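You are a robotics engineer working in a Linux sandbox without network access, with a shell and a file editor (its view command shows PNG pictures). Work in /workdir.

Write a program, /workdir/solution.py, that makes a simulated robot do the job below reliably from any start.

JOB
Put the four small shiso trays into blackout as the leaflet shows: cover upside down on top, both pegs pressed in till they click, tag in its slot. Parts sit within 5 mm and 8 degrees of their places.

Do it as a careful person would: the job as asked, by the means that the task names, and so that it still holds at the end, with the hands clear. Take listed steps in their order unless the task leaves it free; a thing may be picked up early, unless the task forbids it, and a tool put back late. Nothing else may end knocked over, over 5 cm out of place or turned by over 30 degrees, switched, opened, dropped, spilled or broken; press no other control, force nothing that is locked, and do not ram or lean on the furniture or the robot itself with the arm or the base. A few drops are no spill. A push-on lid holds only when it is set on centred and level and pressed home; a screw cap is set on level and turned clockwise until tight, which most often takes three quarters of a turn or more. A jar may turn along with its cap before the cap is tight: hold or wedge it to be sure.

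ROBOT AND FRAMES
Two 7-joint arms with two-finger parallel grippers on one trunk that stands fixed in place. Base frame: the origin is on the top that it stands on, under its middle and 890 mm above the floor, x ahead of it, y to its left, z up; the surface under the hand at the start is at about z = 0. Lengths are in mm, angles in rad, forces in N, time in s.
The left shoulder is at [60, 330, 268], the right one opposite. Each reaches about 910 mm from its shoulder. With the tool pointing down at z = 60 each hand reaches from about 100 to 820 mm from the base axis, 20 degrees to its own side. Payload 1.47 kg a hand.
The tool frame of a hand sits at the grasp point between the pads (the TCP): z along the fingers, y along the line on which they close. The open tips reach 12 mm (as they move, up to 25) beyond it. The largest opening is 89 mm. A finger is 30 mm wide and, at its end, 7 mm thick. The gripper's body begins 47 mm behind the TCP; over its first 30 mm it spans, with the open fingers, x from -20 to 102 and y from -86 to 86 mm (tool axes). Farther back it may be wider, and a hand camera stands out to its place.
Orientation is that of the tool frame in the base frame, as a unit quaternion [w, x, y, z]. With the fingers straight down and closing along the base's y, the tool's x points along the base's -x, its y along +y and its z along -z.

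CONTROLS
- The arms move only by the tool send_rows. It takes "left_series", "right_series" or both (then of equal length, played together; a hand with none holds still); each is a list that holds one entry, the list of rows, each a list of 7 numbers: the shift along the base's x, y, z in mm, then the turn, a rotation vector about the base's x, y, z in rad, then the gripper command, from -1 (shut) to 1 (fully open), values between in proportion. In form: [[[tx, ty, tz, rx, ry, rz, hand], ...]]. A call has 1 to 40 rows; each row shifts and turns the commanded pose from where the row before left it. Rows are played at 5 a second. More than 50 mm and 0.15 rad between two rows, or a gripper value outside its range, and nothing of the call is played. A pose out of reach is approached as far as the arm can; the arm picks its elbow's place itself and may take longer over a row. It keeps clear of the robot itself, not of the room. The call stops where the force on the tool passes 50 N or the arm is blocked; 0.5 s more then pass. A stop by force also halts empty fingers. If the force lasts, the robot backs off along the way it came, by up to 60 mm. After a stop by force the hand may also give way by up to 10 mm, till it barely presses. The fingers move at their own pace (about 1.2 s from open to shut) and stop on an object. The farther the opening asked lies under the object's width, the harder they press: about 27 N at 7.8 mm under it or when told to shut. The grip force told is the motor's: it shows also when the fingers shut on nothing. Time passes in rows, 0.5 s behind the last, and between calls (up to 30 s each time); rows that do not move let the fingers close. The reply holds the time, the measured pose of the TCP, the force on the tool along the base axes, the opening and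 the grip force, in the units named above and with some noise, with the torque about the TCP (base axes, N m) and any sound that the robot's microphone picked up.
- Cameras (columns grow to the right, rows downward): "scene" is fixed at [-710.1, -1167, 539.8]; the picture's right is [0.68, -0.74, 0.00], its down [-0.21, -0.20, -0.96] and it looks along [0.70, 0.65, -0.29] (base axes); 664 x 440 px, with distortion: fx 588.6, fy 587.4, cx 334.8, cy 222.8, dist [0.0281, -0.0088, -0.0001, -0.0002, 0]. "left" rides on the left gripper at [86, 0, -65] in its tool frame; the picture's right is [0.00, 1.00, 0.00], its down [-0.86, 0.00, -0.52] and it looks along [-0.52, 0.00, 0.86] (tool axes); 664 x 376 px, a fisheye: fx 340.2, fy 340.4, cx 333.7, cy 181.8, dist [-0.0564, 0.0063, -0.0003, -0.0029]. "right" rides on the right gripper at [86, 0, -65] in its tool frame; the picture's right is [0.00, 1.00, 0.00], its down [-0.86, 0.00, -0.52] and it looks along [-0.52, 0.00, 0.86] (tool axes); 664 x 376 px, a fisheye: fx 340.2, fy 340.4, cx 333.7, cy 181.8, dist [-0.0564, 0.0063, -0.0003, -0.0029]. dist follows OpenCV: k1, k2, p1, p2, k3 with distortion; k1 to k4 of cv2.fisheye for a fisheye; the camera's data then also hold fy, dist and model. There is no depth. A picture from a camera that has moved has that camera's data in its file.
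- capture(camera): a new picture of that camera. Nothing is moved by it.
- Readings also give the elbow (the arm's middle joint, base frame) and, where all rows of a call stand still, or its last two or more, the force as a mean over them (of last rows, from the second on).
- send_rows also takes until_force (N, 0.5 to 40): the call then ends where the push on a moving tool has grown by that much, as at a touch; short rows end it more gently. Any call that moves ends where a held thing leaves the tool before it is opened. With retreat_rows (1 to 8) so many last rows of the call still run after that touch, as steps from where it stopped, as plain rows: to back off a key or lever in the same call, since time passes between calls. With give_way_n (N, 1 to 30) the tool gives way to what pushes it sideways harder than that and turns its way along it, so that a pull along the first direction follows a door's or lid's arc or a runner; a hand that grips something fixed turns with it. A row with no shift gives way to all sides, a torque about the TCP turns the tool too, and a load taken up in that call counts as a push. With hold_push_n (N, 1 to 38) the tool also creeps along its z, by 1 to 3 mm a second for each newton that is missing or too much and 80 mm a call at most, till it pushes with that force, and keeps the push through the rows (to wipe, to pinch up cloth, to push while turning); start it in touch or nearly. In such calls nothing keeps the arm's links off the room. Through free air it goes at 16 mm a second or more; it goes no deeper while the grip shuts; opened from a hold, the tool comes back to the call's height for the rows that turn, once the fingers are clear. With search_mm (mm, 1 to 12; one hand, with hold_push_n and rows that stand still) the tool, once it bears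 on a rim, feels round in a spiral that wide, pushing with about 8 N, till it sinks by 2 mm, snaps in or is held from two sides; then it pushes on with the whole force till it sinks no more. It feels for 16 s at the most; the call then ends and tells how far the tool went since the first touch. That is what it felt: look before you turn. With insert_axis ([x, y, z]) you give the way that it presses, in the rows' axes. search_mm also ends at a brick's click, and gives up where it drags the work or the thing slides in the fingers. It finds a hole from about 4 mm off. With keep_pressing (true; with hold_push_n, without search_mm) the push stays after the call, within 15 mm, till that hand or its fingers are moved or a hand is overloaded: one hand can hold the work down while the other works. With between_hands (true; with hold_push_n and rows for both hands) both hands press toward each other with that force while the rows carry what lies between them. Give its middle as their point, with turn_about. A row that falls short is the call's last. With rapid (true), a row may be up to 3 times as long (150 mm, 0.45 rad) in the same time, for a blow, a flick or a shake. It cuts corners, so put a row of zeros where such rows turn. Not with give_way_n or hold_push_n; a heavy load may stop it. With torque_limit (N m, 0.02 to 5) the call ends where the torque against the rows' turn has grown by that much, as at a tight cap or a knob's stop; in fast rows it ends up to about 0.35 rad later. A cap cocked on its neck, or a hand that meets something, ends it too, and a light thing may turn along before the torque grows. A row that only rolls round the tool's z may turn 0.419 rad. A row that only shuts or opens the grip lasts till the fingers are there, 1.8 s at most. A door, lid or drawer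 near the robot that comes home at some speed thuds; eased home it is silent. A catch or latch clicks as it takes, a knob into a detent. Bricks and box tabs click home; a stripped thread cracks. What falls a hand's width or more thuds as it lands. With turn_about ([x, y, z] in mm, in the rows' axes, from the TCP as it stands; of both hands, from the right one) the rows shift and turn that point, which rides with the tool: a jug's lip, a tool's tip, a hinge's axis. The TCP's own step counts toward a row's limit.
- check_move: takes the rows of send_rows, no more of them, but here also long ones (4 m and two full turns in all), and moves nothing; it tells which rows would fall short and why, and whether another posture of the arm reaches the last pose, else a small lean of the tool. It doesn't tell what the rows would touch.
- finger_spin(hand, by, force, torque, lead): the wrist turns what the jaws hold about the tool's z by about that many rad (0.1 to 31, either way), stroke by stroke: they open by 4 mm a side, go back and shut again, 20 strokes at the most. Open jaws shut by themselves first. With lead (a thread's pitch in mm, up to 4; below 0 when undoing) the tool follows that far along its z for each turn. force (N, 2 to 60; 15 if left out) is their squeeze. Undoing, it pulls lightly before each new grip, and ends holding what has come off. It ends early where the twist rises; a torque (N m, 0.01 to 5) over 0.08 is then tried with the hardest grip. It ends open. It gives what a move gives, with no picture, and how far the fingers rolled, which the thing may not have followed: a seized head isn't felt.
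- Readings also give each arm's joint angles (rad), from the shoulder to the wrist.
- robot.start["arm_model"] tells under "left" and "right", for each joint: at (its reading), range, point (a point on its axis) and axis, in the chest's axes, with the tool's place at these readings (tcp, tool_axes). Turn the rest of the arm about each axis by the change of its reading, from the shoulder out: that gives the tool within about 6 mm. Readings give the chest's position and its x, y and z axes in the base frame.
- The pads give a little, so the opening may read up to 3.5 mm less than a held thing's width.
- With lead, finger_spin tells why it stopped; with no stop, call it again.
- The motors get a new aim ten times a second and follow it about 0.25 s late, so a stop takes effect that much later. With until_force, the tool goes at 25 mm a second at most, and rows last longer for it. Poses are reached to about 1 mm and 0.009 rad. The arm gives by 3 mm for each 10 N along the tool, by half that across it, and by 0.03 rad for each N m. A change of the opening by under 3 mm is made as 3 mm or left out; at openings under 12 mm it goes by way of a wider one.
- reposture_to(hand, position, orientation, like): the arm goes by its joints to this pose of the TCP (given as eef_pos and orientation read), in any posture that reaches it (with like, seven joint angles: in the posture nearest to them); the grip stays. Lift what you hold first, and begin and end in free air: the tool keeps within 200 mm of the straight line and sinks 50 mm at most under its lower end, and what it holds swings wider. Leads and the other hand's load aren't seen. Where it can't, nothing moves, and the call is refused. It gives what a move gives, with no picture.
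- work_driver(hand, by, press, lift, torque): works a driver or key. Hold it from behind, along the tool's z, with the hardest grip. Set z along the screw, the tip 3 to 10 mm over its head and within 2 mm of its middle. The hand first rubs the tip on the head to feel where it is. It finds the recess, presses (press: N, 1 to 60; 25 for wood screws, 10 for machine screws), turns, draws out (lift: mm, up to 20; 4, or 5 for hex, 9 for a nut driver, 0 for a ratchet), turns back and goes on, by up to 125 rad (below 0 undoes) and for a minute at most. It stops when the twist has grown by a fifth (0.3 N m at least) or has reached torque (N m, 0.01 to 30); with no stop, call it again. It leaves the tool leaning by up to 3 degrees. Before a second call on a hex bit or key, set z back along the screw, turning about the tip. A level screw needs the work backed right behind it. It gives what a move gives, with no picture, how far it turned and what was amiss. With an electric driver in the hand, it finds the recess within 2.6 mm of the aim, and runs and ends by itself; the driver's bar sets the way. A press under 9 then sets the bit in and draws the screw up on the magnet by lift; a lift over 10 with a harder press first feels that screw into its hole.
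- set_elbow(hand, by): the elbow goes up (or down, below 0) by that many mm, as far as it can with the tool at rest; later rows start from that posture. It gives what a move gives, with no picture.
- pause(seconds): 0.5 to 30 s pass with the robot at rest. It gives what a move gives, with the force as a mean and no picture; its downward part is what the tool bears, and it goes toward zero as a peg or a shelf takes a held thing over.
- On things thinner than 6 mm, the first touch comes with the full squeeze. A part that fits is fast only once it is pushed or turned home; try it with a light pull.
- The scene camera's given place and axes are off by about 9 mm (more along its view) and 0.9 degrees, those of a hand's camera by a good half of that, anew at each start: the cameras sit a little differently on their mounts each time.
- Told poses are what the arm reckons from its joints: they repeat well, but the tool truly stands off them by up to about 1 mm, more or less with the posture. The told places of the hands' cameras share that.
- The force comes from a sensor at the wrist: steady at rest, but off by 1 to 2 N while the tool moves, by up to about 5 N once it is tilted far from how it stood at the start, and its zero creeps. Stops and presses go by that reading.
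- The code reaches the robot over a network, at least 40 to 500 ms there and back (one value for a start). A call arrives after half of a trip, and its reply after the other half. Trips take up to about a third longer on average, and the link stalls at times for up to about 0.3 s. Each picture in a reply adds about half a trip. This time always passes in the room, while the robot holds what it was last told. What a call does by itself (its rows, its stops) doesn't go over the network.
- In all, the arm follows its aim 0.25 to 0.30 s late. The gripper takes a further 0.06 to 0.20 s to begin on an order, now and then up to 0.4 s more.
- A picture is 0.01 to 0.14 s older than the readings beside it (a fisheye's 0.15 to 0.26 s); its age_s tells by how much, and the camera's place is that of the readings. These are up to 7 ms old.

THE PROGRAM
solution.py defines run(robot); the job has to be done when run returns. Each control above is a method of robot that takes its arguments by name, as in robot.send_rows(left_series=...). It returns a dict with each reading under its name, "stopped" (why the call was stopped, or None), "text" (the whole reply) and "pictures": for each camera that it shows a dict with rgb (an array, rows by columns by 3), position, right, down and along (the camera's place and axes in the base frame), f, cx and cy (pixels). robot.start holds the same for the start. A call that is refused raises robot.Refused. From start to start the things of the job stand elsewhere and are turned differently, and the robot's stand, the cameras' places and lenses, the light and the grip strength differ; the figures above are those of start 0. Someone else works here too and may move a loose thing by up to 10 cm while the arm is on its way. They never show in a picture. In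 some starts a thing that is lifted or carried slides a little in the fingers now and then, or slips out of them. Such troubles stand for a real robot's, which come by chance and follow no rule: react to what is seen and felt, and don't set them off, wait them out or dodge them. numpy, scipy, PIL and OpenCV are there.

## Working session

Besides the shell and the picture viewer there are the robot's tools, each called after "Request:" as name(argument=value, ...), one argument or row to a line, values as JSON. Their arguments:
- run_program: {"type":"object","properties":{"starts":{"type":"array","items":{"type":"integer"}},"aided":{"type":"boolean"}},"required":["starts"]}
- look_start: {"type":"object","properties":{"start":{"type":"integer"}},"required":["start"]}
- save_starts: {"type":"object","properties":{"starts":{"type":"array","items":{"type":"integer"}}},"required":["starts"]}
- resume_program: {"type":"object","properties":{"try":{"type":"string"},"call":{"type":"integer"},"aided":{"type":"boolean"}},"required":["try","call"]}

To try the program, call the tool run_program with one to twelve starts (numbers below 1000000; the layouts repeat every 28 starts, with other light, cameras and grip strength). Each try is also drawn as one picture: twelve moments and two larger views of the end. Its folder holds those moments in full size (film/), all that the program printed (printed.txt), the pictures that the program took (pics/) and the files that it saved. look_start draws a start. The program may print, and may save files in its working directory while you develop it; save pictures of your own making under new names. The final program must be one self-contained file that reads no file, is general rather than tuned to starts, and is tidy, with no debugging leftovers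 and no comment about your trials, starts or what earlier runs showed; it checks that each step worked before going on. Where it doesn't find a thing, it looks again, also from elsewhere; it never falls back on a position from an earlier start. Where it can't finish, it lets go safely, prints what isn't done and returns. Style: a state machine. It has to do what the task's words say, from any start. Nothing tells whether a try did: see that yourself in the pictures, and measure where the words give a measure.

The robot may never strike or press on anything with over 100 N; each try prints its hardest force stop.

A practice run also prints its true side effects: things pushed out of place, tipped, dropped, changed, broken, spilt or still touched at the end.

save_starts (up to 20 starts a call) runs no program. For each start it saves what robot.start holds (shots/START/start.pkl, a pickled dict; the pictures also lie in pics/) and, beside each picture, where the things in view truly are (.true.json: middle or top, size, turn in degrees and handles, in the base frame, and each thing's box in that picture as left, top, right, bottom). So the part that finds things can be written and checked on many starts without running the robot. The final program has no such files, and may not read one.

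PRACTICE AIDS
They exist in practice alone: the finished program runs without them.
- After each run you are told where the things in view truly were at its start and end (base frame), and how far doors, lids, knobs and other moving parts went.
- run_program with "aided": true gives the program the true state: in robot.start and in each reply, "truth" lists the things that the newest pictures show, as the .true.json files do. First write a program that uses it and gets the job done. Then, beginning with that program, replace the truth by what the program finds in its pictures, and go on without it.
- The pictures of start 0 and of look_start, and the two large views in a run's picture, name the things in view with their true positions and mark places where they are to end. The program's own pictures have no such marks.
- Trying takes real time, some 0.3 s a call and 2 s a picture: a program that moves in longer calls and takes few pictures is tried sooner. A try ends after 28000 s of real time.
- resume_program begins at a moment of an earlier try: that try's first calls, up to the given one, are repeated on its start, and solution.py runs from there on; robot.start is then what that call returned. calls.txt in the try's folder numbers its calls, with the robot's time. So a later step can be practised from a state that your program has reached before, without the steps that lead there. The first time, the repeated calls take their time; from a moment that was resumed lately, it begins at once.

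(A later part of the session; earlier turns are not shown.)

```bash
cd /workdir; sed -n 1,275p src/g_job.py
```

```text
# ---------------------------------------------------------------- the job

MOST_TRIES, MOST_SEARCHES, MOST_TROUBLES = 9, 4, 30
CLEAR_HEIGHT, SNAG_FORCE = 360.0, 18.0
DRAG_REACH, DRAG_DEPTH, DRAGS = 60.0, 5.0, (-70, 70, 140)
# An ear of the cover that lies further than this off the tray's may be out of view of the hand that brings the peg.
ASKEW = 15.0
ROUND_HOPS = [Z * 0] + [heading(angle * DEG) * r for r, step in ((2.3, 60), (1.2, 120), (4.4, 40), (3.2, 90)) for angle in range(0, 360, step)]
SLOT_HOPS = [vec(x, y, 0) for y in (0, 2, -2, 4, -4) for x in (0, 1.3, -1.3, 2.6, -2.6)]
# How high over the top the finger tips go that push a small part.
SKIM = {"peg": 2.5, "tag": 1.3}
ALL_ROUND, ASLANT = range(0, 360, 45), (50, 40, 25)
# Views of the left hand, mirrored for the right one: x, y, azimuth of the camera.
OVERVIEW = [(270, 700, 180), (330, 580, 180), (350, 420, 90), (330, 180, 180), (350, 0, -90)]


class Job:
    """The state machine: each state does one step, checks it and returns the next state."""

    def __init__(self, robot):
        self.link, self.scene = Link(robot), Scene(unseen=level([0, 0, 0], 0))
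        self.planner, self.eyes = Planner(self.link, self.scene), Eyes(self.link, self.scene)
        self.tries, self.fumbles, self.views = collections.Counter(), collections.Counter(), []
        self.done = set()   # the steps that were checked and found done
        self.lost = set()   # things that are not where the scene has them
        self.set_in = {}    # the pegs that wait to be pressed, with the end of the tray at which each stands
        self.part = None    # the part that is being worked on
        self.plan = None    # the plan within whose path a hand is
        self.ways = []      # the ways that were chosen for the next state
        self.grasp = None   # the tool's pose in the frame of the held part
        self.trail = []     # poses and postures that lead back to where the held part was taken

    def run(self):
        state, troubles = self.raise_hands, 0
        while state:
            try:
                state = state()
            except (Trouble, ArithmeticError, LookupError, ValueError, cv2.error, self.link.robot.Refused) as trouble:
                print(f"{state.__name__}: {trouble}")
                troubles += 1
                if isinstance(trouble, Slipped) and self.plan and len(self.plan.arm.load):
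                    self.note_drop()
                if state == self.give_up:
                    return
                state = self.give_up if troubles > MOST_TROUBLES else self.choose if isinstance(trouble, Moved) else self.recover

    # ------------------------------------------------------------ states

    def raise_hands(self):
        for arm in self.planner.arms:
            arm.move(at_height(arm.pose, max(arm.pose[0][2], CLEAR_HEIGHT)))
        return self.survey

    def survey(self):
        """Looks over the whole top with both hands, from other sides too if need be, and finds the large things."""
        for attempt in range(3):
            self.views += self.overview(attempt)
            missing = self.eyes.survey(self.views)
            if not missing:
                break
        if set(missing) & {"board", *PARTS}:
            print("Not found:", ", ".join(missing))
            return self.give_up
        del self.scene["unseen"]
        self.scene["tag"] = self.scene.holder()
        return self.calibrate

    def calibrate(self):
        """Each hand sees the same thing from near by and from several sides, which shows how its camera sits."""
        for arm in self.planner.arms:
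            distances = {name: np.linalg.norm((self.scene[name][0] - arm.chain.base)[:2]) for name in ("tray", *SEATS, "cover")}
            name = min(distances, key=lambda name: abs(distances[name] - 350) - 150 * (name == "tray"))
            for azimuth in (0, 120, 240):
                self.views += self.shoot([arm], self.scene[name][0], 240, range(azimuth, azimuth + 80, 25), (12, 25, 0))
        self.eyes.calibrate(self.views)
        self.lost |= set(self.eyes.discover(PEGS, self.views))
        self.done.add("survey")
        return self.choose

    def choose(self):
        """The first step of the leaflet that is not done; before that, what is missed has to be found."""
        steps = [("survey", self.calibrate if "tag" in self.scene else self.survey)] + [(colour, self.seat_pot) for colour in SEATS]
        steps += [("pots", self.check_pots), ("cover", self.lay_cover)]
        steps += [(name, self.press_peg) for name in self.set_in] + [(name, self.place_peg) for name in PEGS]
        steps += [("tag", self.place_tag), ("all", self.check_all)]
        steps = [(name, self.find_again) for name in PARTS if name in self.lost] + [step for step in steps if step[0] not in self.done]
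        if not steps:
            return self.finish
        self.part, state = steps[0]
        self.tries[steps[0]] += 1
        return state if self.tries[steps[0]] <= (MOST_SEARCHES if self.part in self.lost else MOST_TRIES) else self.give_up

    def find_again(self):
        """Seeks a missed part from above its last place and from all round that, then all over the top."""
        name, eyes, views = self.part, self.eyes, []
        place, attempt = at_height(self.scene.get(name, self.scene.rack(1)), BOARD_TOP + 15)[0], self.tries[name, self.find_again]
        sides = [([attempt * 25 + k * 144 + a for a in (0, 20, -20)], (45, 30, 15)) for k in range(5)]
        if name == "cover":
            self.stand_clear()
        for azimuths, slants in [(ALL_ROUND, (0, 13, 25)), *sides]:
            views += self.shoot(self.planner.arms, place, 500 if name == "cover" else 300, azimuths, slants)
            seen = eyes.search(name, views, place[:2], (260, 260))
            if merit(seen) > GOOD and (name != "cover" or len(views) > 2):
                break
        else:
            if merit(seen) < FAIR[kind(name)]:
                seen = eyes.search(name, views + self.overview(attempt))
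        if eyes.accept(name, seen):
            self.lost.discard(name)
            self.tries[name, self.find_again] = 0
            self.scene.pop("unseen", None)
        return self.choose

    def seat_pot(self):
        colour = self.part
        if self.scene.seated(colour):
            return self.judge(True)
        plan = self.enter(self.planner.pot(colour))
        arm, path = plan.arm, self.take(plan)
        self.carry(path[2], step=25)
        self.carry(*path[3:5])
        target = self.aim(plan, 5, "tray")
        self.carry(shifted(target, Z * 13), step=20, within=0.5)
        arm.feel(shifted(target, -Z * 3), 3, step=2)
        self.scene[colour] = compose(arm.pose, inverse(self.grasp))
        self.release()
        self.look(arm, "tray", colour)
        return self.judge(self.scene.seated(colour))

    def check_pots(self):
        self.examine("tray", *SEATS)
        self.done -= {colour for colour in SEATS if colour in self.lost or not self.scene.seated(colour)}
        return self.judge(self.done >= set(SEATS))

    def lay_cover(self):
        if self.scene.covered(DRAG_REACH):
            return self.check_cover
        lay_downs = self.planner.lay_downs()
        plans = self.planner.cover(lay_downs)
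        self.ways = self.planner.cover_shift(lay_downs) if not plans and stands(self.scene["cover"]) else []
        if self.ways:
            return self.shift_cover
        plan = self.enter(plans or self.planner.cover(lay_downs, DRAGS))
        arm, path, (flip,) = plan.arm, self.take(plan), plan.choice.arguments
        self.carry(*path[2:RAISED + 1], step=20, angle=0.08)
        self.carry(*path[RAISED + 1:TRIPPED], step=25, angle=0.1)
        lift = Z * self.gauge_hang(arm, path[TRIPPED])
        self.carry(shifted(path[TRIPPED], lift))
        arc = [shifted(pose, lift) for pose in path[TRIPPED + 1:-2]]
        caught = arm.feel(between(path[-3], path[-2], 0.75), SNAG_FORCE, step=15, via=arc)
        if caught and arm.pose[0][2] > path[HALF_LAID][0][2]:
            self.trail += [pose for pose in arc if pose[0][2] > arm.pose[0][2]]
            return self.return_cover
        self.trail = []
        arm.feel(shifted(path[-2], -Z * 3), 4, step=2)
        self.scene["cover"] = compose(arm.pose, inverse(ear_grasp(flip.last_tilt - 90 * DEG, flip.sign, flip.reach)))
        self.release()
        self.examine("cover")
        return self.check_cover

    def return_cover(self):
        """Takes back a cover that has caught on something; the small trays are then to be checked again."""
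        print("The cover has caught on something and is put back.")
        self.let_go()
        self.done.discard("pots")
        self.examine("cover")
        return self.choose

    def check_cover(self):
        """Measures the laid cover and the tray, which may have slid under it."""
        self.examine("cover", "tray", slants=ASLANT)
        self.examine("cover", "tray")
        return self.judge(self.scene.covered(DRAG_REACH))

    def shift_cover(self):
        plan = self.enter(self.ways)
        arm, path = plan.arm, self.take(plan)
        self.carry(*path[2:5], step=20, angle=0.08)
        self.carry(shifted(path[5], Z * 15), step=15)
        arm.feel(shifted(path[5], -Z * 3), 4, step=2)
        self.scene["cover"] = compose(path[5], inverse(self.grasp))
        self.release()
        self.examine("cover")
        return self.choose

    def place_peg(self):
        scene, loose = self.scene, [name for name in PEGS if name not in self.done]
        if max(scene.misfit(1), scene.misfit(-1)) > ASKEW:
            self.examine("cover", "tray")
        holes, racks = ([(name, functools.partial(place, end)) for name in loose for end in (1, -1) if scene.peg_in(place(end)) in (None, name)]
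                        for place in (scene.hole, scene.rack))
        return self.stand_up(holes, self.peg_to_tray, racks, self.peg_to_rack)

    def place_tag(self):
        if self.scene.tagged():
            return self.judge(True)
        return self.stand_up([("tag", self.scene.slot)], self.insert_tag, [("tag", self.scene.holder)], self.insert_tag)

    def stand_up(self, goals, to_goal, rests, to_rest):
        """Chooses how a small part gets to its goal: straight, or by way of another spot or of the place in which it is kept.

        Goals and rests are pairs (part, function that gives the pose); of standing parts, the one that is harder to place goes first."""
        scene, planner = self.scene, self.planner
        direct = [(name, pairs) for name, goal in goals if (pairs := planner.upright(name, goal))]
        direct.sort(key=lambda way: -cost_of(way[1][0]) if stands(scene[way[0]]) else cost_of(way[1][0]))
        detours = [([(name, goal) for name, goal in goals if scene.ledge(name) > 0 or self.fumbles[name] > 1], planner.push, self.push_part)]
        if not direct or not stands(scene[direct[0][0]]) and cost_of(direct[0][1][0]) > EASY:
            detours += [(goals, planner.shift, self.shift_part), (rests, planner.upright, to_rest), (rests, planner.shift, self.shift_part)]
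            detours += [(goals, planner.push, self.push_part)] * (not direct)
        for places, ways, state in detours:
            for self.part, place in places:
                self.ways = [] if self.part in PEGS and stands(scene[self.part]) else ways(self.part, place)
                if self.ways:
                    return state
        if not direct:
            raise Unreachable(f"no way to take {self.part}")
        self.part, self.ways = direct[0]
        return to_goal

    def push_part(self):
        """Sets the shut fingers' tips on the top behind a small part and slides them along."""
        plan = self.enter(self.ways)
        arm, path = plan.arm, self.approach(plan)
        if not arm.feel(shifted(path[1], Z * 2), 5, step=5):
            arm.send(arm.still(6), hold_push_n=2.5, insert_axis=[0, 0, -1])
            gap = arm.pose[0][2] - path[1][0][2]
            lift = Z * (gap * (gap > -4) + SKIM[kind(self.part)])
            arm.move(shifted(path[1], lift), within=0.5)
            arm.feel(shifted(path[2], lift), 6, step=4)
            self.scene[self.part] = self.scene.resting(self.part, shifted(self.scene[self.part], arm.pose[0] - path[1][0]))
        self.fumbles[self.part] = 0
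        self.release()
        self.examine(self.part)
        return self.choose

    def shift_part(self):
        place = self.fetch()
        self.carry(shifted(place.path[1], Z * 12), step=20)
        place.arm.feel(shifted(place.path[1], -Z * 4), 3, step=2)
        self.scene[self.part] = compose(place.path[1], inverse(self.grasp))
        self.release()
        self.look(place.arm, self.part)
        return self.choose

    def peg_to_rack(self):
        place = self.fetch()
        self.seek(shifted(self.aim(place, 1, "board"), Z * (SHANK_LENGTH - PEG_PROUD)), SHANK_LENGTH - 2, ROUND_HOPS)
        self.release()
        self.look(place.arm, self.part)
        return self.choose

    def peg_to_tray(self):
        """Puts the peg's point into the cover's hole, draws that over the tray's hole and lets the peg in."""
        name, place = self.part, self.fetch()
        end = min((1, -1), key=lambda end: np.linalg.norm(self.scene.hole(end)[0] - place.path[1][0]))
        askew = self.scene.misfit(end) > ASKEW
        rim = shifted(self.aim(place, 1, *["cover"] * (not askew), "tray"), Z * (SHANK_LENGTH - EAR_THICK - PEG_PROUD))
        if not self.scene.covered(DRAG_REACH):
            self.done -= set() if self.done & set(PEGS) else {"cover"}
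            raise Trouble("the cover is out of place")
        offset = self.scene.cover_hole(end) - self.scene.hole(end)[0]
        hop = self.seek(shifted(rim, offset + Z * EAR_THICK), DRAG_DEPTH + np.clip(offset[2], 0, 4), ROUND_HOPS)
        rim, bulge = shifted(rim, hop / 2), self.scene.hole(end)[1][:, 0] * (offset @ offset) / (16 * HOLE)
        drawn = at_height(rim, max(rim[0][2] + 1.5, place.arm.pose[0][2]))
        place.arm.move(shifted(between(place.arm.pose, drawn, 0.5), bulge), drawn, step=5)
        self.seek(rim, 7.5, ROUND_HOPS)
        self.set_in[name] = end
        self.release()
        self.look(place.arm, "cover", "tray", name)
        if askew:
            self.examine("cover", "tray")
        return self.choose
```

```bash
cd /workdir; sed -n 336,620p src/g_job.py
```

```text
        pose = compose(self.plan.arm.pose, inverse(self.grasp))
        self.scene[self.part] = pose if kind(self.part) in SMALL else self.scene.resting(self.part, pose)
        self.lost.add(self.part)
        self.trail = []

    def park(self, arm):
        arm.reposture(PARKED, self.scene.obstacles())

    def stand_clear(self):
        """Lifts a low hand straight up, or else parks it, and then keeps the arms above all that may lie on the top."""
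        for arm in (arm for arm in self.planner.arms if arm.pose[0][2] < CLEAR_HEIGHT - 30):
            path = [arm.pose, at_height(arm.pose, CLEAR_HEIGHT)]
            if arm.plans([(None, path, 0)], self.scene.obstacles("unseen", "cover"), arm.opening, start=arm.posture):
                arm.move(path[1])
            else:
                self.park(arm)
        self.scene["unseen"] = level([0, 0, 0], 0)

    def enter(self, plans):
        """Parks the other arm and brings a hand to the beginning of the first plan that it can get to."""
        for plan in plans[:5]:
            arm = plan.arm
            try:
                if not self.trail:
                    self.plan = None
                    self.park(arm.other)
                    if abs(arm.asked - plan.opening) > 3:
                        arm.grip(plan.opening)
                arm.reposture(plan.entry, self.scene.obstacles(*([self.part] if self.trail else [])))
                arm.move(plan.path[0])
            except Unreachable as reason:
                print(reason)
                continue
            self.plan = plan
            return plan
        raise Unreachable(f"no clear way for {self.part}")

    def shoot(self, arms, target, distance, azimuths, slants):
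        """A list with a view of a point, or an empty one if no hand gets there."""
        plans = self.planner.view(arms, target, distance, azimuths, slants)
        return [self.eyes.picture(self.enter(plans).arm)] if plans else []

    def overview(self, attempt):
        """Views that cover the top, from other sides at each attempt."""
        return [view for arm, side in zip(self.planner.arms, (1, -1)) for x, y, azimuth in OVERVIEW
                for view in self.shoot([arm], vec(x, y * side, 0), 470, [azimuth * side + attempt * 70 + a for a in (0, 20, -20)], (0, 10))]

    def look(self, arm, *names):
        """Brings the scene up to date from where a hand is; tells whether all in view is about where it was."""
        before = dict(self.scene)
        missed = self.eyes.review(arm, names, self.part if self.trail else None)
        self.lost |= (missed & set(PARTS)) - ({"tray", *SEATS} if "cover" in self.done or self.scene.covered(DRAG_REACH) else set())
        self.scene.update({colour: self.scene.seat(colour) for colour in SEATS if colour in self.done and colour not in names})
        return not self.lost & set(names) and all(np.linalg.norm(self.scene[name][0] - before[name][0]) < 20 for name in before)

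    def examine(self, *names, slants=(0, 13, 25)):
        """Looks at things from above the first of them."""
        self.look(self.enter(self.planner.view(self.planner.arms, self.scene[names[0]][0], 330, ALL_ROUND, slants)).arm, *names)

    def approach(self, plan):
        """Looks at the part once more and brings the fingers close over it; returns the path as it then is."""
        if not self.look(plan.arm, *["board"] * (self.part == "tag"), self.part):
            raise Moved("something is not where it was")
        path = plan.renewed()
        near = between(path[1], path[0], 25 / READY)
        plan.arm.move(path[0])
        if plan.arm.feel(near, 6, step=5):
            self.lost.add(self.part)
            raise Trouble(f"the fingers met something above {self.part}")
        plan.arm.move(near, within=0.5)
        return path

    def take(self, plan):
        """Grips the part; returns the path on which it is to go."""
        arm, path = plan.arm, self.approach(plan)
        width = plan.opening - PLAY[kind(self.part)]
        blocked = arm.feel(path[1], 5, step=5) and arm.miss(path[1]) > 3
        if blocked or not max(1.2, (HEAD_WIDTH if self.part in PEGS else width) - 3.5) < arm.grip(0) < width + 3.5:
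            self.lost.add(self.part)
            self.fumbles[self.part] += 1
            raise Trouble(f"the fingers {'met something above' if blocked else 'missed'} {self.part}, {arm.opening:.0f} mm apart")
        self.grasp = compose(inverse(self.scene[self.part]), path[1])
        arm.load = placed(LOADS[kind(self.part)], inverse(self.grasp))
        self.trail = [path[1]]
        return path

    def carry(self, *poses, **pace):
        self.plan.arm.move(*poses, **pace)
        self.trail += poses

    def fetch(self):
        """Takes a small part and brings it over its goal; returns the plan for setting it down."""
        pick = self.enter(list(dict.fromkeys(pick for pick, _ in self.ways)))
        path = self.take(pick)
        if pick.arm.feel(between(path[1], path[2], 0.2), 10, step=4):
            self.fumbles[self.part] += 1
            raise Trouble(f"{self.part} does not come free")
        self.carry(path[2], step=15)
        self.trail.append(pick.arm.posture)
        place = self.enter([place for first, place in self.ways if first is pick])
        self.trail.append(place.path[0])
        return place

    def watch(self, arm, *names):
        """Looks at how the held part lies in the hand, and at the named things."""
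        self.scene[self.part] = compose(arm.pose, inverse(self.grasp))
        self.look(arm, *names)
        self.grasp = compose(inverse(self.scene[self.part]), arm.pose)

    def aim(self, plan, index, *names):
        """Looks at the held part and its goal; returns the pose of that index, corrected for how the part lies in the hand."""
        planned = self.grasp
        self.watch(plan.arm, *names)
        target = compose(compose(plan.choice()[index], inverse(planned)), self.grasp)
        if apart(target, plan.path[index]) > 30 or self.lost & set(names):
            raise Trouble(f"{self.part} or its goal has moved")
        return target

    def seek(self, rim, depth, hops):
        """Lets the held part into a hole, `depth` below the pose in which its end is level with the rim.

        Where it bears on the rim it tries beside that; returns the hop that let it in."""
        arm = self.plan.arm
        if arm.pose[0][2] > rim[0][2] + 20:
            self.carry(shifted(rim, Z * 12), step=20)
            if arm.feel(shifted(rim, Z * 2), 3, step=3):
                rim = at_height(rim, arm.pose[0][2])
        for hop in hops:
            arm.move(shifted(rim, hop + Z * 1.5), within=0.6)
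            arm.feel(shifted(rim, hop - Z * depth), 5, step=1.5)
            if arm.pose[0][2] < rim[0][2] - min(depth / 2, 4):
                self.scene[self.part] = compose(arm.pose, inverse(self.grasp))
                return hop
            arm.move(shifted(rim, hop + Z * 1.5))
        raise Trouble(f"{self.part} does not find its hole")

    def gauge_hang(self, arm, trip):
        """Touches the top with the hanging cover's lower ear; tells by how much the hand has to stay above its plan."""
        if not arm.feel(shifted(trip, -Z * 52), 3, step=5):
            raise Trouble("the cover does not reach the top")
        gaps = arm.pose[0][2] - trip[0][2] + (self.scene["tray"][0][2] - TRIP_OVERLAP - vec(BOARD_TOP, 0)) - 1.2
        return float(np.clip(min(gaps, key=abs), -4, 4))

    def release(self):
        arm, self.trail = self.plan.arm, []
        arm.load = NO_LOAD
        arm.grip(self.plan.opening)
        arm.move(shifted(arm.pose, self.plan.retreat), step=25)

    def let_go(self):
        """Takes a held part back the way it came, the cover only till it bears on something; then opens the hand and lifts it."""
        if not self.plan:
            return
        arm = self.plan.arm
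        while self.trail:
            station = self.trail.pop()
            if not self.trail:
                arm.feel(station, 4, step=5)
                self.scene[self.part] = compose(arm.pose, inverse(self.grasp))
            elif isinstance(station, np.ndarray):
                arm.reposture(station, self.scene.obstacles(self.part))
            elif self.part != "cover":
                arm.move(station, step=25, angle=0.1)
            elif arm.feel(station, SNAG_FORCE / 2, step=15):
                break
        self.release()
        self.plan = None


def run(robot):
    Job(robot).run()
```

```bash
cd /workdir; ls runs/075_start168 | head; sed -n 440,490p runs/075_start168/calls.txt | cut -c1-260; cat runs/075_start168/printed.txt | tail -20
```

```text
calls.txt
film
film.png
pics
printed.txt
solution.py
440 716.8 s send_rows
441 719.0 s send_rows
442 720.7 s send_rows
443 722.3 s send_rows
444 723.4 s pause
445 723.5 s capture
446 724.9 s reposture_to
447 726.5 s send_rows
448 728.4 s reposture_to
449 730.2 s reposture_to
450 731.4 s send_rows
451 732.5 s pause
452 732.6 s capture
453 734.0 s send_rows
454 736.5 s send_rows
455 737.7 s send_rows
456 738.9 s send_rows
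457 740.8 s send_rows
458 742.6 s send_rows
459 744.2 s send_rows
460 746.0 s send_rows
461 748.0 s reposture_to
462 749.8 s reposture_to
463 750.9 s pause
464 751.0 s capture
465 754.5 s send_rows
466 756.2 s send_rows
467 757.4 s send_rows
468 758.7 s send_rows
469 760.3 s send_rows
470 761.7 s send_rows
471 763.0 s send_rows
472 764.2 s send_rows
473 766.2 s send_rows
474 768.0 s send_rows
475 769.7 s send_rows
476 770.8 s pause
477 770.9 s capture
478 773.9 s reposture_to
479 775.8 s send_rows
480 777.0 s reposture_to
481 778.1 s reposture_to
482 779.7 s send_rows
483 781.0 s send_rows
484 782.9 s send_rows
485 784.2 s send_rows
486 785.8 s send_rows
487 786.9 s pause
488 787.0 s capture
489 790.7 s reposture_to
490 793.1 s send_rows
seat_pot: stopped in row 4 (left hand): the held thing left the tool; the commanded pose is now the measured one
seat_pot: stopped in row 5 (left hand): the held thing left the tool; the commanded pose is now the measured one
seat_pot: stopped in row 5 (left hand): the held thing left the tool; the commanded pose is now the measured one
place_peg: no way to take peg 2
place_peg: no way to take peg 2
place_peg: no way to take peg 2
place_peg: no way to take peg 2
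place_peg: no way to take peg 2
place_peg: no way to take peg 2
place_peg: no way to take peg 2
Not done: peg 2, tag
```

```bash
cd /workdir; grep -n "def offset" -A12 src/c_parts.py; grep -n "def peg_in" -A12 src/c_parts.py; grep -n "def hole" -A8 src/c_parts.py; grep -n "PEG_PROUD\s*[,=]" src/*.py | head; grep -n "def upright" -A45 src/f_plans.py; cat tools/mk.sh; cat tools/trace.py; cat tools/trace_eyes.py; cat /tmp/ed.py
```

```text
252:    def offset(self, name, place):
253-        """Where a part is in the frame of a place, and by how much it is tilted and turned against it."""
254-        position, axes = compose(inverse(place), self[name])
255-        return position, np.arccos(np.clip(axes[2, 2], -1, 1)), bearing(axes[:, 0])
256-
257-    def seated(self, colour):
258-        position, tilt, twist = self.offset(colour, self.seat(colour))
259-        return np.abs(position).max() < 3.5 and tilt < 4 * DEG and abs(wrap(twist, 90 * DEG)) < 5 * DEG
260-
261-    def cover_hole(self, end):
262-        """The top of the hole in that ear of the laid cover which is nearer to the tray's."""
263-        holes = [self["cover"][0] + self["cover"][1] @ vec(0, y, -EAR_THICK) for y in (HOLE, -HOLE)]
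264-        return min(holes, key=lambda hole: np.linalg.norm(hole - self.hole(end)[0]))
275:    def peg_in(self, place):
276-        """The peg that stands in a hole, if there is one."""
277-        for name in filter(self.get, PEGS):
278-            position, tilt, _ = self.offset(name, place)
279-            if np.linalg.norm(position[:2]) < 10 and position[2] < 24 and tilt < 25 * DEG:
280-                return name
281-        return None
282-
283-    def tagged(self):
284-        position, tilt, twist = self.offset("tag", self.slot())
285-        return np.abs(position).max() < 4 and tilt < 8 * DEG and abs(wrap(twist, np.pi)) < 8 * DEG
286-
287-    def fittings(self):
225:    def hole(self, end):
226-        """The pose of a peg that is home; its x points away from the tray."""
227-        return compose(self["tray"], level([0, end * HOLE, EAR_THICK], end * 90 * DEG))
228-
229-    def rack(self, end):
230-        """The pose of a peg in one of the two holes of the board's peg rack."""
231-        return compose(self["board"], level([-138, 285 + 30 * end, 21], 0))
232-
233-    def holder(self):
src/c_parts.py:15:KNOB_WIDTH, HEAD_WIDTH, HEAD_LENGTH, SHANK_LENGTH, PEG_PROUD = 18.0, 18.0, 18.0, 18.0, 8.0
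335:    def upright(self, name, goal):
336-        """Ways to stand a peg or the tag in the hole where it has the pose `goal()` once it is home."""
337-        def grasps(grasp, tilts, penalty):
338-            return [(grasp(tilt * DEG, sign), tilt * penalty) for tilt in tilts for sign in (1, -1)]
339-
340-        if name == "tag":
341-            turns = [(0, 0), (np.pi, 0)]
342-            if lies(self.scene[name]) or self.scene.propped(self.scene[name]):
343-                return self.deliveries(name, self.picks(name, grasps(lying_tag_grasp, (32, 45, 56), 0), TAG_WIDTH), goal, turns)
344-            return self.deliveries(name, self.picks(name, grasps(standing_tag_grasp, (0, 20, 35, 50, 62), 1 / 40), TAG_THICK, turns), goal, turns)
345-        if stands(self.scene[name]):
346-            picks = self.picks(name, grasps(standing_peg_grasp, (0, 22, 45), 1 / 30), HEAD_WIDTH, [(angle * DEG, 0) for angle in range(0, 360, 30)])
347-        else:
348-            picks = self.picks(name, grasps(lying_peg_grasp, (32, 45), 0), HEAD_WIDTH)
349-        turns = [(angle * DEG, abs(angle) / 80) for angle in range(-120, 121, 20)]
350-        return self.deliveries(name, picks, lambda: shifted(goal(), Z * PEG_PROUD), turns)
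351-
352-    def shift(self, name, goal):
353-        """Ways to lay a loose peg or the tag at a place from which it can be stood at `goal()`; a leaning peg tips over there."""
354-        part, picks = self.scene[name], self.pinches(name)
355-        lean = np.clip(peg_lean(part), -TIPPING, TIPPING) * (name in PEGS)
356-        spots = self.free_spots(name, (-50, 30), np.arange(0, 360, 90) * DEG, 70) if picks else []
357-        spots.sort(key=lambda spot: np.linalg.norm(spot[0] - goal()[0]) + np.linalg.norm(spot[0] - part[0]) / 2)
358-        ways = []
359-        for spot in spots[:48]:
360-            onward = self.supposing(name, spot).upright(name, goal)
361-            if onward and cost_of(onward[0]) < EASY - 0.3:
362-                pairs = self.deliveries(name, picks, functools.partial(shifted, compose(spot, leaning(lean)), Z * 9 * abs(lean) / TIPPING))
363-                ways += [pairs] * bool(pairs)
364-                if len(ways) > 3 or pairs and cost_of(pairs[0]) < EASY:
365-                    break
366-        return min(ways, key=lambda pairs: cost_of(pairs[0]), default=[])
367-
368-    def shoves(self, name, way):
369-        """Options for the shut fingers' tips to push a small part along a way; only their narrow side does not ride up on the flat tag."""
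370-        scene, hand, ahead = self.scene, hand_spheres(0), unit(way)
371-        obstacles, own = scene.obstacles(name), [box.placed(scene[name]) for box in BULK[kind(name)]]
372-        floor = max(scene.floor(name, scene.middle(name) + ahead * along) for along in (-45, -20, 0))
373-        backs, options = np.arange(63, -9, -3), []
374-
375-        def path(offset, azimuth, tilt, spin):
376-            first = compose(at_height(level(scene.middle(name) + offset, azimuth), floor + 1), tips_on(Z * 0, tilt, spin))
377-            return [backed(first, READY), first, shifted(first, way), backed(shifted(first, way), READY)]
378-
379-        if name == "tag" and lies(scene[name]):
380-            leans = [(0, 0, 0), (0, 0, 180), *itertools.product((90, -90), [25], (90, 270))]
#!/bin/bash
# dev build: src + dev helpers + given files
cd /workdir; cat src/[a-y]_*.py tools/dev.py ${@:-exp.py} > solution.py; python3 -c "import ast;ast.parse(open('solution.py').read())"

import builtins
_log=open('log.txt','w')
def print(*a,**k):
    builtins.print(*a,file=_log,flush=True)
    if a and isinstance(a[0],str) and not a[0].startswith((' ','==','DROP')) and not a[0].endswith(': test'): builtins.print(' '.join(map(str,a))[:110])
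def traced(job):
    link=job.link; oc=link.call; cpu=[time.process_time()]
    def call(name,**k):
        h=k.get('hand') or ('left' if 'left_series' in k else 'right'); arm=link.arms[h]; q0=arm.posture; t0=link.readings['t']+time.process_time()-cpu[0]
        try: return oc(name,**k)
        except Unreachable as e:
            print('      REFUSED',name,h,q0,k.get('like') and np.array(k['like']),e); name='pause'; raise
        finally:
            r=link.readings; cpu[0]=time.process_time()
            extra=[l.replace("the force on the tool changed by as much as was asked; the commanded pose now lies on the row's line, as far along as the tool got",'TOUCH') for l in r['text'].split('\n') if not l.startswith(('left_','right_','t:','chest','left joints','right joints','stops so far','head pan'))]
            if name=='reposture_to': print('      GLIDE',h,round(r['t']-t0,2),round(np.abs(arm.posture-q0).max(),2),round(np.abs(arm.posture-k['like']).max(),2),q0.round(2).tolist(),arm.posture.round(2).tolist())
            if name!='pause' and (extra or 'until_force' in k or name=='send_rows' and np.abs(arm.force).max()>5):
                print('     ',name,h,k.get('until_force',''),r['t'],r[h+'_eef_pos'],'F',r[h+'_wrist_force'],'w',r[h+'_gripper_width'],extra)
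    link.call=call
    for nm in ('survey','calibrate','seat_pot','check_pots','lay_cover','check_cover','shift_cover','place_peg','shift_part','place_tag','peg_to_rack','peg_to_tray','press_peg','insert_tag','check_all','recover','seek','gauge_hang','find_again','push_part'):
        def wrap_(f,nm=nm):
            def g(*a,**k):
                print('==',nm,job.part,link.readings['t'],*([a[0][0]] if nm in('seek',) else []))
                r=f(*a,**k)
                if nm=='gauge_hang': print('    hang',r)
                return r
            g.__name__=nm; return g
        if hasattr(job,nm): setattr(job,nm,wrap_(getattr(job,nm)))
    oe=job.enter
    def enter(plans):
        p=oe(plans); print('   plan',p.arm.side,round(p.cost,1),'tilt',round(np.arccos(min(1,-p.path[min(1,len(p.path)-1)][1][2,2]))/DEG),'args',[np.round(np.array(a,float),2).tolist() for b in getattr(p.choice,'arguments',()) for a in (b[:10]+b[11:] if isinstance(b,Flip) else [b[0]] if isinstance(b,tuple) else [b])]); return p
    job.enter=enter
    return job
def run(robot):
    traced(Job(robot)).run()

TRUE_NAME={'tray':'watering','cover':'cover','tag':'crop tag','board':'board','pot':'shiso','peg':'rim peg','leaflet':'leaflet','bottle':'bottle'}
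_caps=[0]; _ctx={}
_op=Eyes.picture
def _picture(s,arm):
    s.link.rest(); r=s.link.robot.capture(camera=arm.side); _caps[0]+=1
    pickle.dump(dict(pictures=r['pictures'],truth=r.get('truth'),state={k:v for k,v in s.link.readings.items() if k not in('truth','pictures')},names=_ctx.get('names',()),held=_ctx.get('held'),prior=dict(s.scene),asked=arm.asked,mounts=dict(s.mounts)),open(f'cap_{_caps[0]:03d}.pkl','wb'))
    _ctx['truth']=r.get('truth')
    return View(r['pictures'][arm.side],arm,s.mounts)
Eyes.picture=_picture
def _desc(s,n):
    p=s.scene[n]; out=f'{n} {p[0].round(1).tolist()} yaw {yaw_of(p)/DEG:.0f} tilt {np.arccos(np.clip(p[1][2,2],-1,1))/DEG:.0f}'
    k=kind(n); c=[t for t in _ctx.get('truth') or [] if TRUE_NAME.get(k,'?') in t['name'] and 'trigger' not in t['name']]
    if c and k not in('leaflet','bottle','board'):
        mid=p[0]+p[1]@{'tray':vec(9,0,-20)}.get(k,Z*{'pot':31.5,'tag':25,'cover':-20}.get(k,0))
        t=min(c,key=lambda t:np.linalg.norm(t['centre']-mid)); out+=f' ERR {(mid-t["centre"]).round(1).tolist()} ttilt {t["tilt"]}'
    return out
_or=Eyes.review
def _review(s,arm,names,held):
    _ctx.update(names=names,held=held); _ctx['in']=1; before=dict(s.scene); t=time.process_time()
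    missed=_or(s,arm,names,held); _ctx.update(names=(),held=None); _ctx['in']=0
    for n in s.scene:
        d=np.linalg.norm(s.scene[n][0]-before[n][0])
        if n in names or n==held or d>4 or n in missed: print(f'   see {_caps[0]}','MISSED'*(n in missed),_desc(s,n),f'moved {d:.1f}')
    if time.process_time()-t>3: print('   slow',round(time.process_time()-t,1))
    return missed
Eyes.review=_review
_oa=Eyes.accept
def _accept(s,name,seen):
    ok=_oa(s,name,seen)
    if not _ctx.get('in'): print(f'   found {_caps[0]}',ok,round(merit(seen),2),seen.count,_desc(s,name) if ok else name)
    return ok
Eyes.accept=_accept
def sub(p,a,b):
    p='/workdir/src/'+p; s=open(p).read(); assert s.count(a)==1,(a,s.count(a)); open(p,'w').write(s.replace(a,b))
```

```bash
cd /workdir; ls runs | tail -50 | tr '\n' ' '; f=$(ls runs/064_*/log.txt | head -1); echo $f; grep -n "== peg_to_tray" -A32 $f | cut -c1-220 | head -80
```

```text
061_start141 062_start131 063_start131 064_start142 064_start143 064_start144 064_start145 064_start146 064_start147 064_start148 064_start149 064_start150 064_start151 064_start152 064_start153 065_start146 065_start153 066_start153 067_start153 068_start153 069_start154 069_start155 069_start156 069_start157 069_start158 069_start159 069_start160 069_start161 069_start162 069_start163 069_start164 069_start165 070_start157 071_start157 072_start157 073_start157 074_start157 075_start166 075_start167 075_start168 075_start169 075_start170 075_start171 075_start172 075_start173 075_start174 075_start175 075_start176 075_start177 076_start168 ls: cannot access 'runs/064_*/log.txt': No such file or directory
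```

```bash
cd /workdir; ls runs/*/log.txt | tail -30 | tr '\n' ' '; f=$(ls runs/05*/log.txt | tail -1); echo $f; grep -n "== peg_to_tray" -A32 $f | cut -c1-220 | head -80
```

```text
runs/058_start124/log.txt runs/058_start125/log.txt runs/058_start126/log.txt runs/058_start127/log.txt runs/058_start128/log.txt runs/058_start129/log.txt runs/059_start129/log.txt runs/060_start129/log.txt runs/061_start130/log.txt runs/061_start131/log.txt runs/061_start132/log.txt runs/061_start133/log.txt runs/061_start134/log.txt runs/061_start135/log.txt runs/061_start136/log.txt runs/061_start137/log.txt runs/061_start138/log.txt runs/061_start139/log.txt runs/061_start140/log.txt runs/061_start141/log.txt runs/062_start131/log.txt runs/063_start131/log.txt runs/065_start146/log.txt runs/065_start153/log.txt runs/066_start153/log.txt runs/067_start153/log.txt runs/068_start153/log.txt runs/072_start157/log.txt runs/073_start157/log.txt runs/074_start157/log.txt runs/059_start129/log.txt
35:== peg_to_tray peg 1 791.9
36-      GLIDE right 1.52 0.0 0.02 [0.58, -0.73, -1.31, 1.71, -0.68, 1.58, -1.21] [0.58, -0.73, -1.31, 1.71, -0.68, 1.58, -1.21]
37-      GLIDE left 1.49 0.4 0.01 [0.09, -0.48, -0.16, 2.33, 0.22, 1.61, -2.42] [0.44, -0.33, -0.13, 2.35, -0.12, 1.43, -2.02]
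38-      GLIDE left 1.5 0.4 0.03 [0.44, -0.33, -0.13, 2.35, -0.12, 1.43, -2.02] [0.77, -0.18, -0.08, 2.37, -0.46, 1.24, -1.62]
39-      GLIDE left 1.5 0.4 0.24 [0.77, -0.18, -0.08, 2.37, -0.46, 1.24, -1.62] [0.92, -0.03, 0.16, 2.4, -0.8, 1.06, -1.22]
40-      GLIDE left 1.7 0.6 0.01 [0.92, -0.03, 0.16, 2.4, -0.8, 1.06, -1.22] [1.52, 0.12, -0.06, 2.43, -1.14, 0.88, -0.81]
41-   plan left 1.1 tilt 45 args [[21.21, 0.0, 20.19], 0.0]
42-   see 5  peg 1 [253.5, -70.2, 17.0] yaw 177 tilt 90 ERR [-0.5, 0.8, 0.0] ttilt 90 moved 1.1
43-      send_rows left 6 810.3 [233.4, -69.6, 63.7] F [-0.4, 0.1, 0.3] w 26.2 []
44-      send_rows left 5 815.2 [233.0, -70.0, 38.3] F [-0.5, 0.0, 0.4] w 26.2 []
45-      GLIDE left 1.5 0.44 0.05 [1.49, 0.12, -0.02, 2.43, -1.14, 0.88, -0.81] [1.13, 0.06, -0.26, 2.25, -0.7, 1.09, -1.17]
46-      GLIDE left 1.5 0.44 0.1 [1.13, 0.06, -0.26, 2.25, -0.7, 1.09, -1.17] [0.79, 0.01, -0.5, 2.07, -0.27, 1.32, -1.52]
47-      GLIDE left 1.5 0.36 0.03 [0.79, 0.01, -0.5, 2.07, -0.27, 1.32, -1.52] [0.43, 0.07, -0.31, 2.09, 0.0, 1.36, -1.87]
48-      GLIDE left 1.4 0.35 0.0 [0.43, 0.07, -0.31, 2.09, 0.0, 1.36, -1.87] [0.13, 0.12, -0.18, 2.12, 0.29, 1.39, -2.22]
49-      GLIDE left 1.5 0.35 0.01 [0.13, 0.12, -0.18, 2.12, 0.29, 1.39, -2.22] [-0.2, 0.19, -0.04, 2.14, 0.57, 1.43, -2.57]
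50-   plan left 1.3 tilt 45 args [[21.21, 0.0, 20.19], 1.05]
51-   see 6  tray [285.5, 268.3, 48.0] yaw -89 tilt 0 ERR [-0.3, 0.3, -0.0] ttilt 0 moved 0.4
52-   see 6  peg 1 [418.8, 271.7, 127.2] yaw 61 tilt 2 ERR [-1.2, 0.7, -0.8] ttilt 2 moved 1.0
53-== seek peg 1 829.5 [428.34 305.62  94.63]
54-      send_rows left 3 833.9 [428.2, 305.4, 97.0] F [-0.7, -0.2, 0.0] w 17.5 []
55-      send_rows left 5 839.3 [428.5, 305.7, 86.7] F [-0.4, -0.2, 0.1] w 17.5 []
56-== seek peg 1 841.3 [430.69 289.67  85.67]
57-      send_rows left 5 846.0 [430.4, 289.4, 83.3] F [-0.6, -0.3, -1.9] w 17.5 ['stopped in row 5 (left hand): TOUCH']
58-      send_rows left 5 852.5 [432.1, 289.9, 80.6] F [-0.6, 0.2, -1.7] w 17.5 ['stopped in row 7 (left hand): TOUCH']
59-   see 7  tray [285.9, 267.7, 48.0] yaw -89 tilt 0 ERR [-1.0, -0.3, -0.0] ttilt 0 moved 0.7
60-   see 7  cover [288.7, 247.6, 51.0] yaw -80 tilt 179 ERR [-0.7, 2.6, 1.0] ttilt 179 moved 6.5
61-   see 7  peg 1 [421.3, 271.2, 60.5] yaw 61 tilt 0 ERR [0.3, 1.2, -1.5] ttilt 2 moved 0.8
62-      GLIDE left 1.94 0.45 0.02 [-0.21, 0.21, -0.02, 2.12, 0.57, 1.45, -2.57] [0.04, -0.11, -0.44, 1.98, 0.15, 1.51, -2.11]
63-      GLIDE left 1.5 0.44 0.01 [0.04, -0.11, -0.44, 1.98, 0.15, 1.51, -2.11] [0.31, -0.42, -0.87, 1.84, -0.26, 1.55, -1.67]
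64-      GLIDE left 1.6 0.46 0.02 [0.31, -0.42, -0.87, 1.84, -0.26, 1.55, -1.67] [0.59, -0.73, -1.31, 1.7, -0.68, 1.58, -1.21]
65-      GLIDE right 1.39 0.36 0.03 [0.58, -0.73, -1.31, 1.71, -0.68, 1.58, -1.22] [0.67, -0.51, -0.95, 1.77, -0.42, 1.37, -1.08]
66-      GLIDE right 1.6 0.3 0.04 [0.67, -0.51, -0.95, 1.77, -0.42, 1.37, -1.08] [0.86, -0.34, -0.65, 1.83, -0.22, 1.18, -0.91]
67-      GLIDE right 2.3 0.39 0.01 [0.86, -0.34, -0.65, 1.83, -0.22, 1.18, -0.91] [0.91, -0.14, -0.26, 1.89, 0.04, 0.97, -0.78]
```

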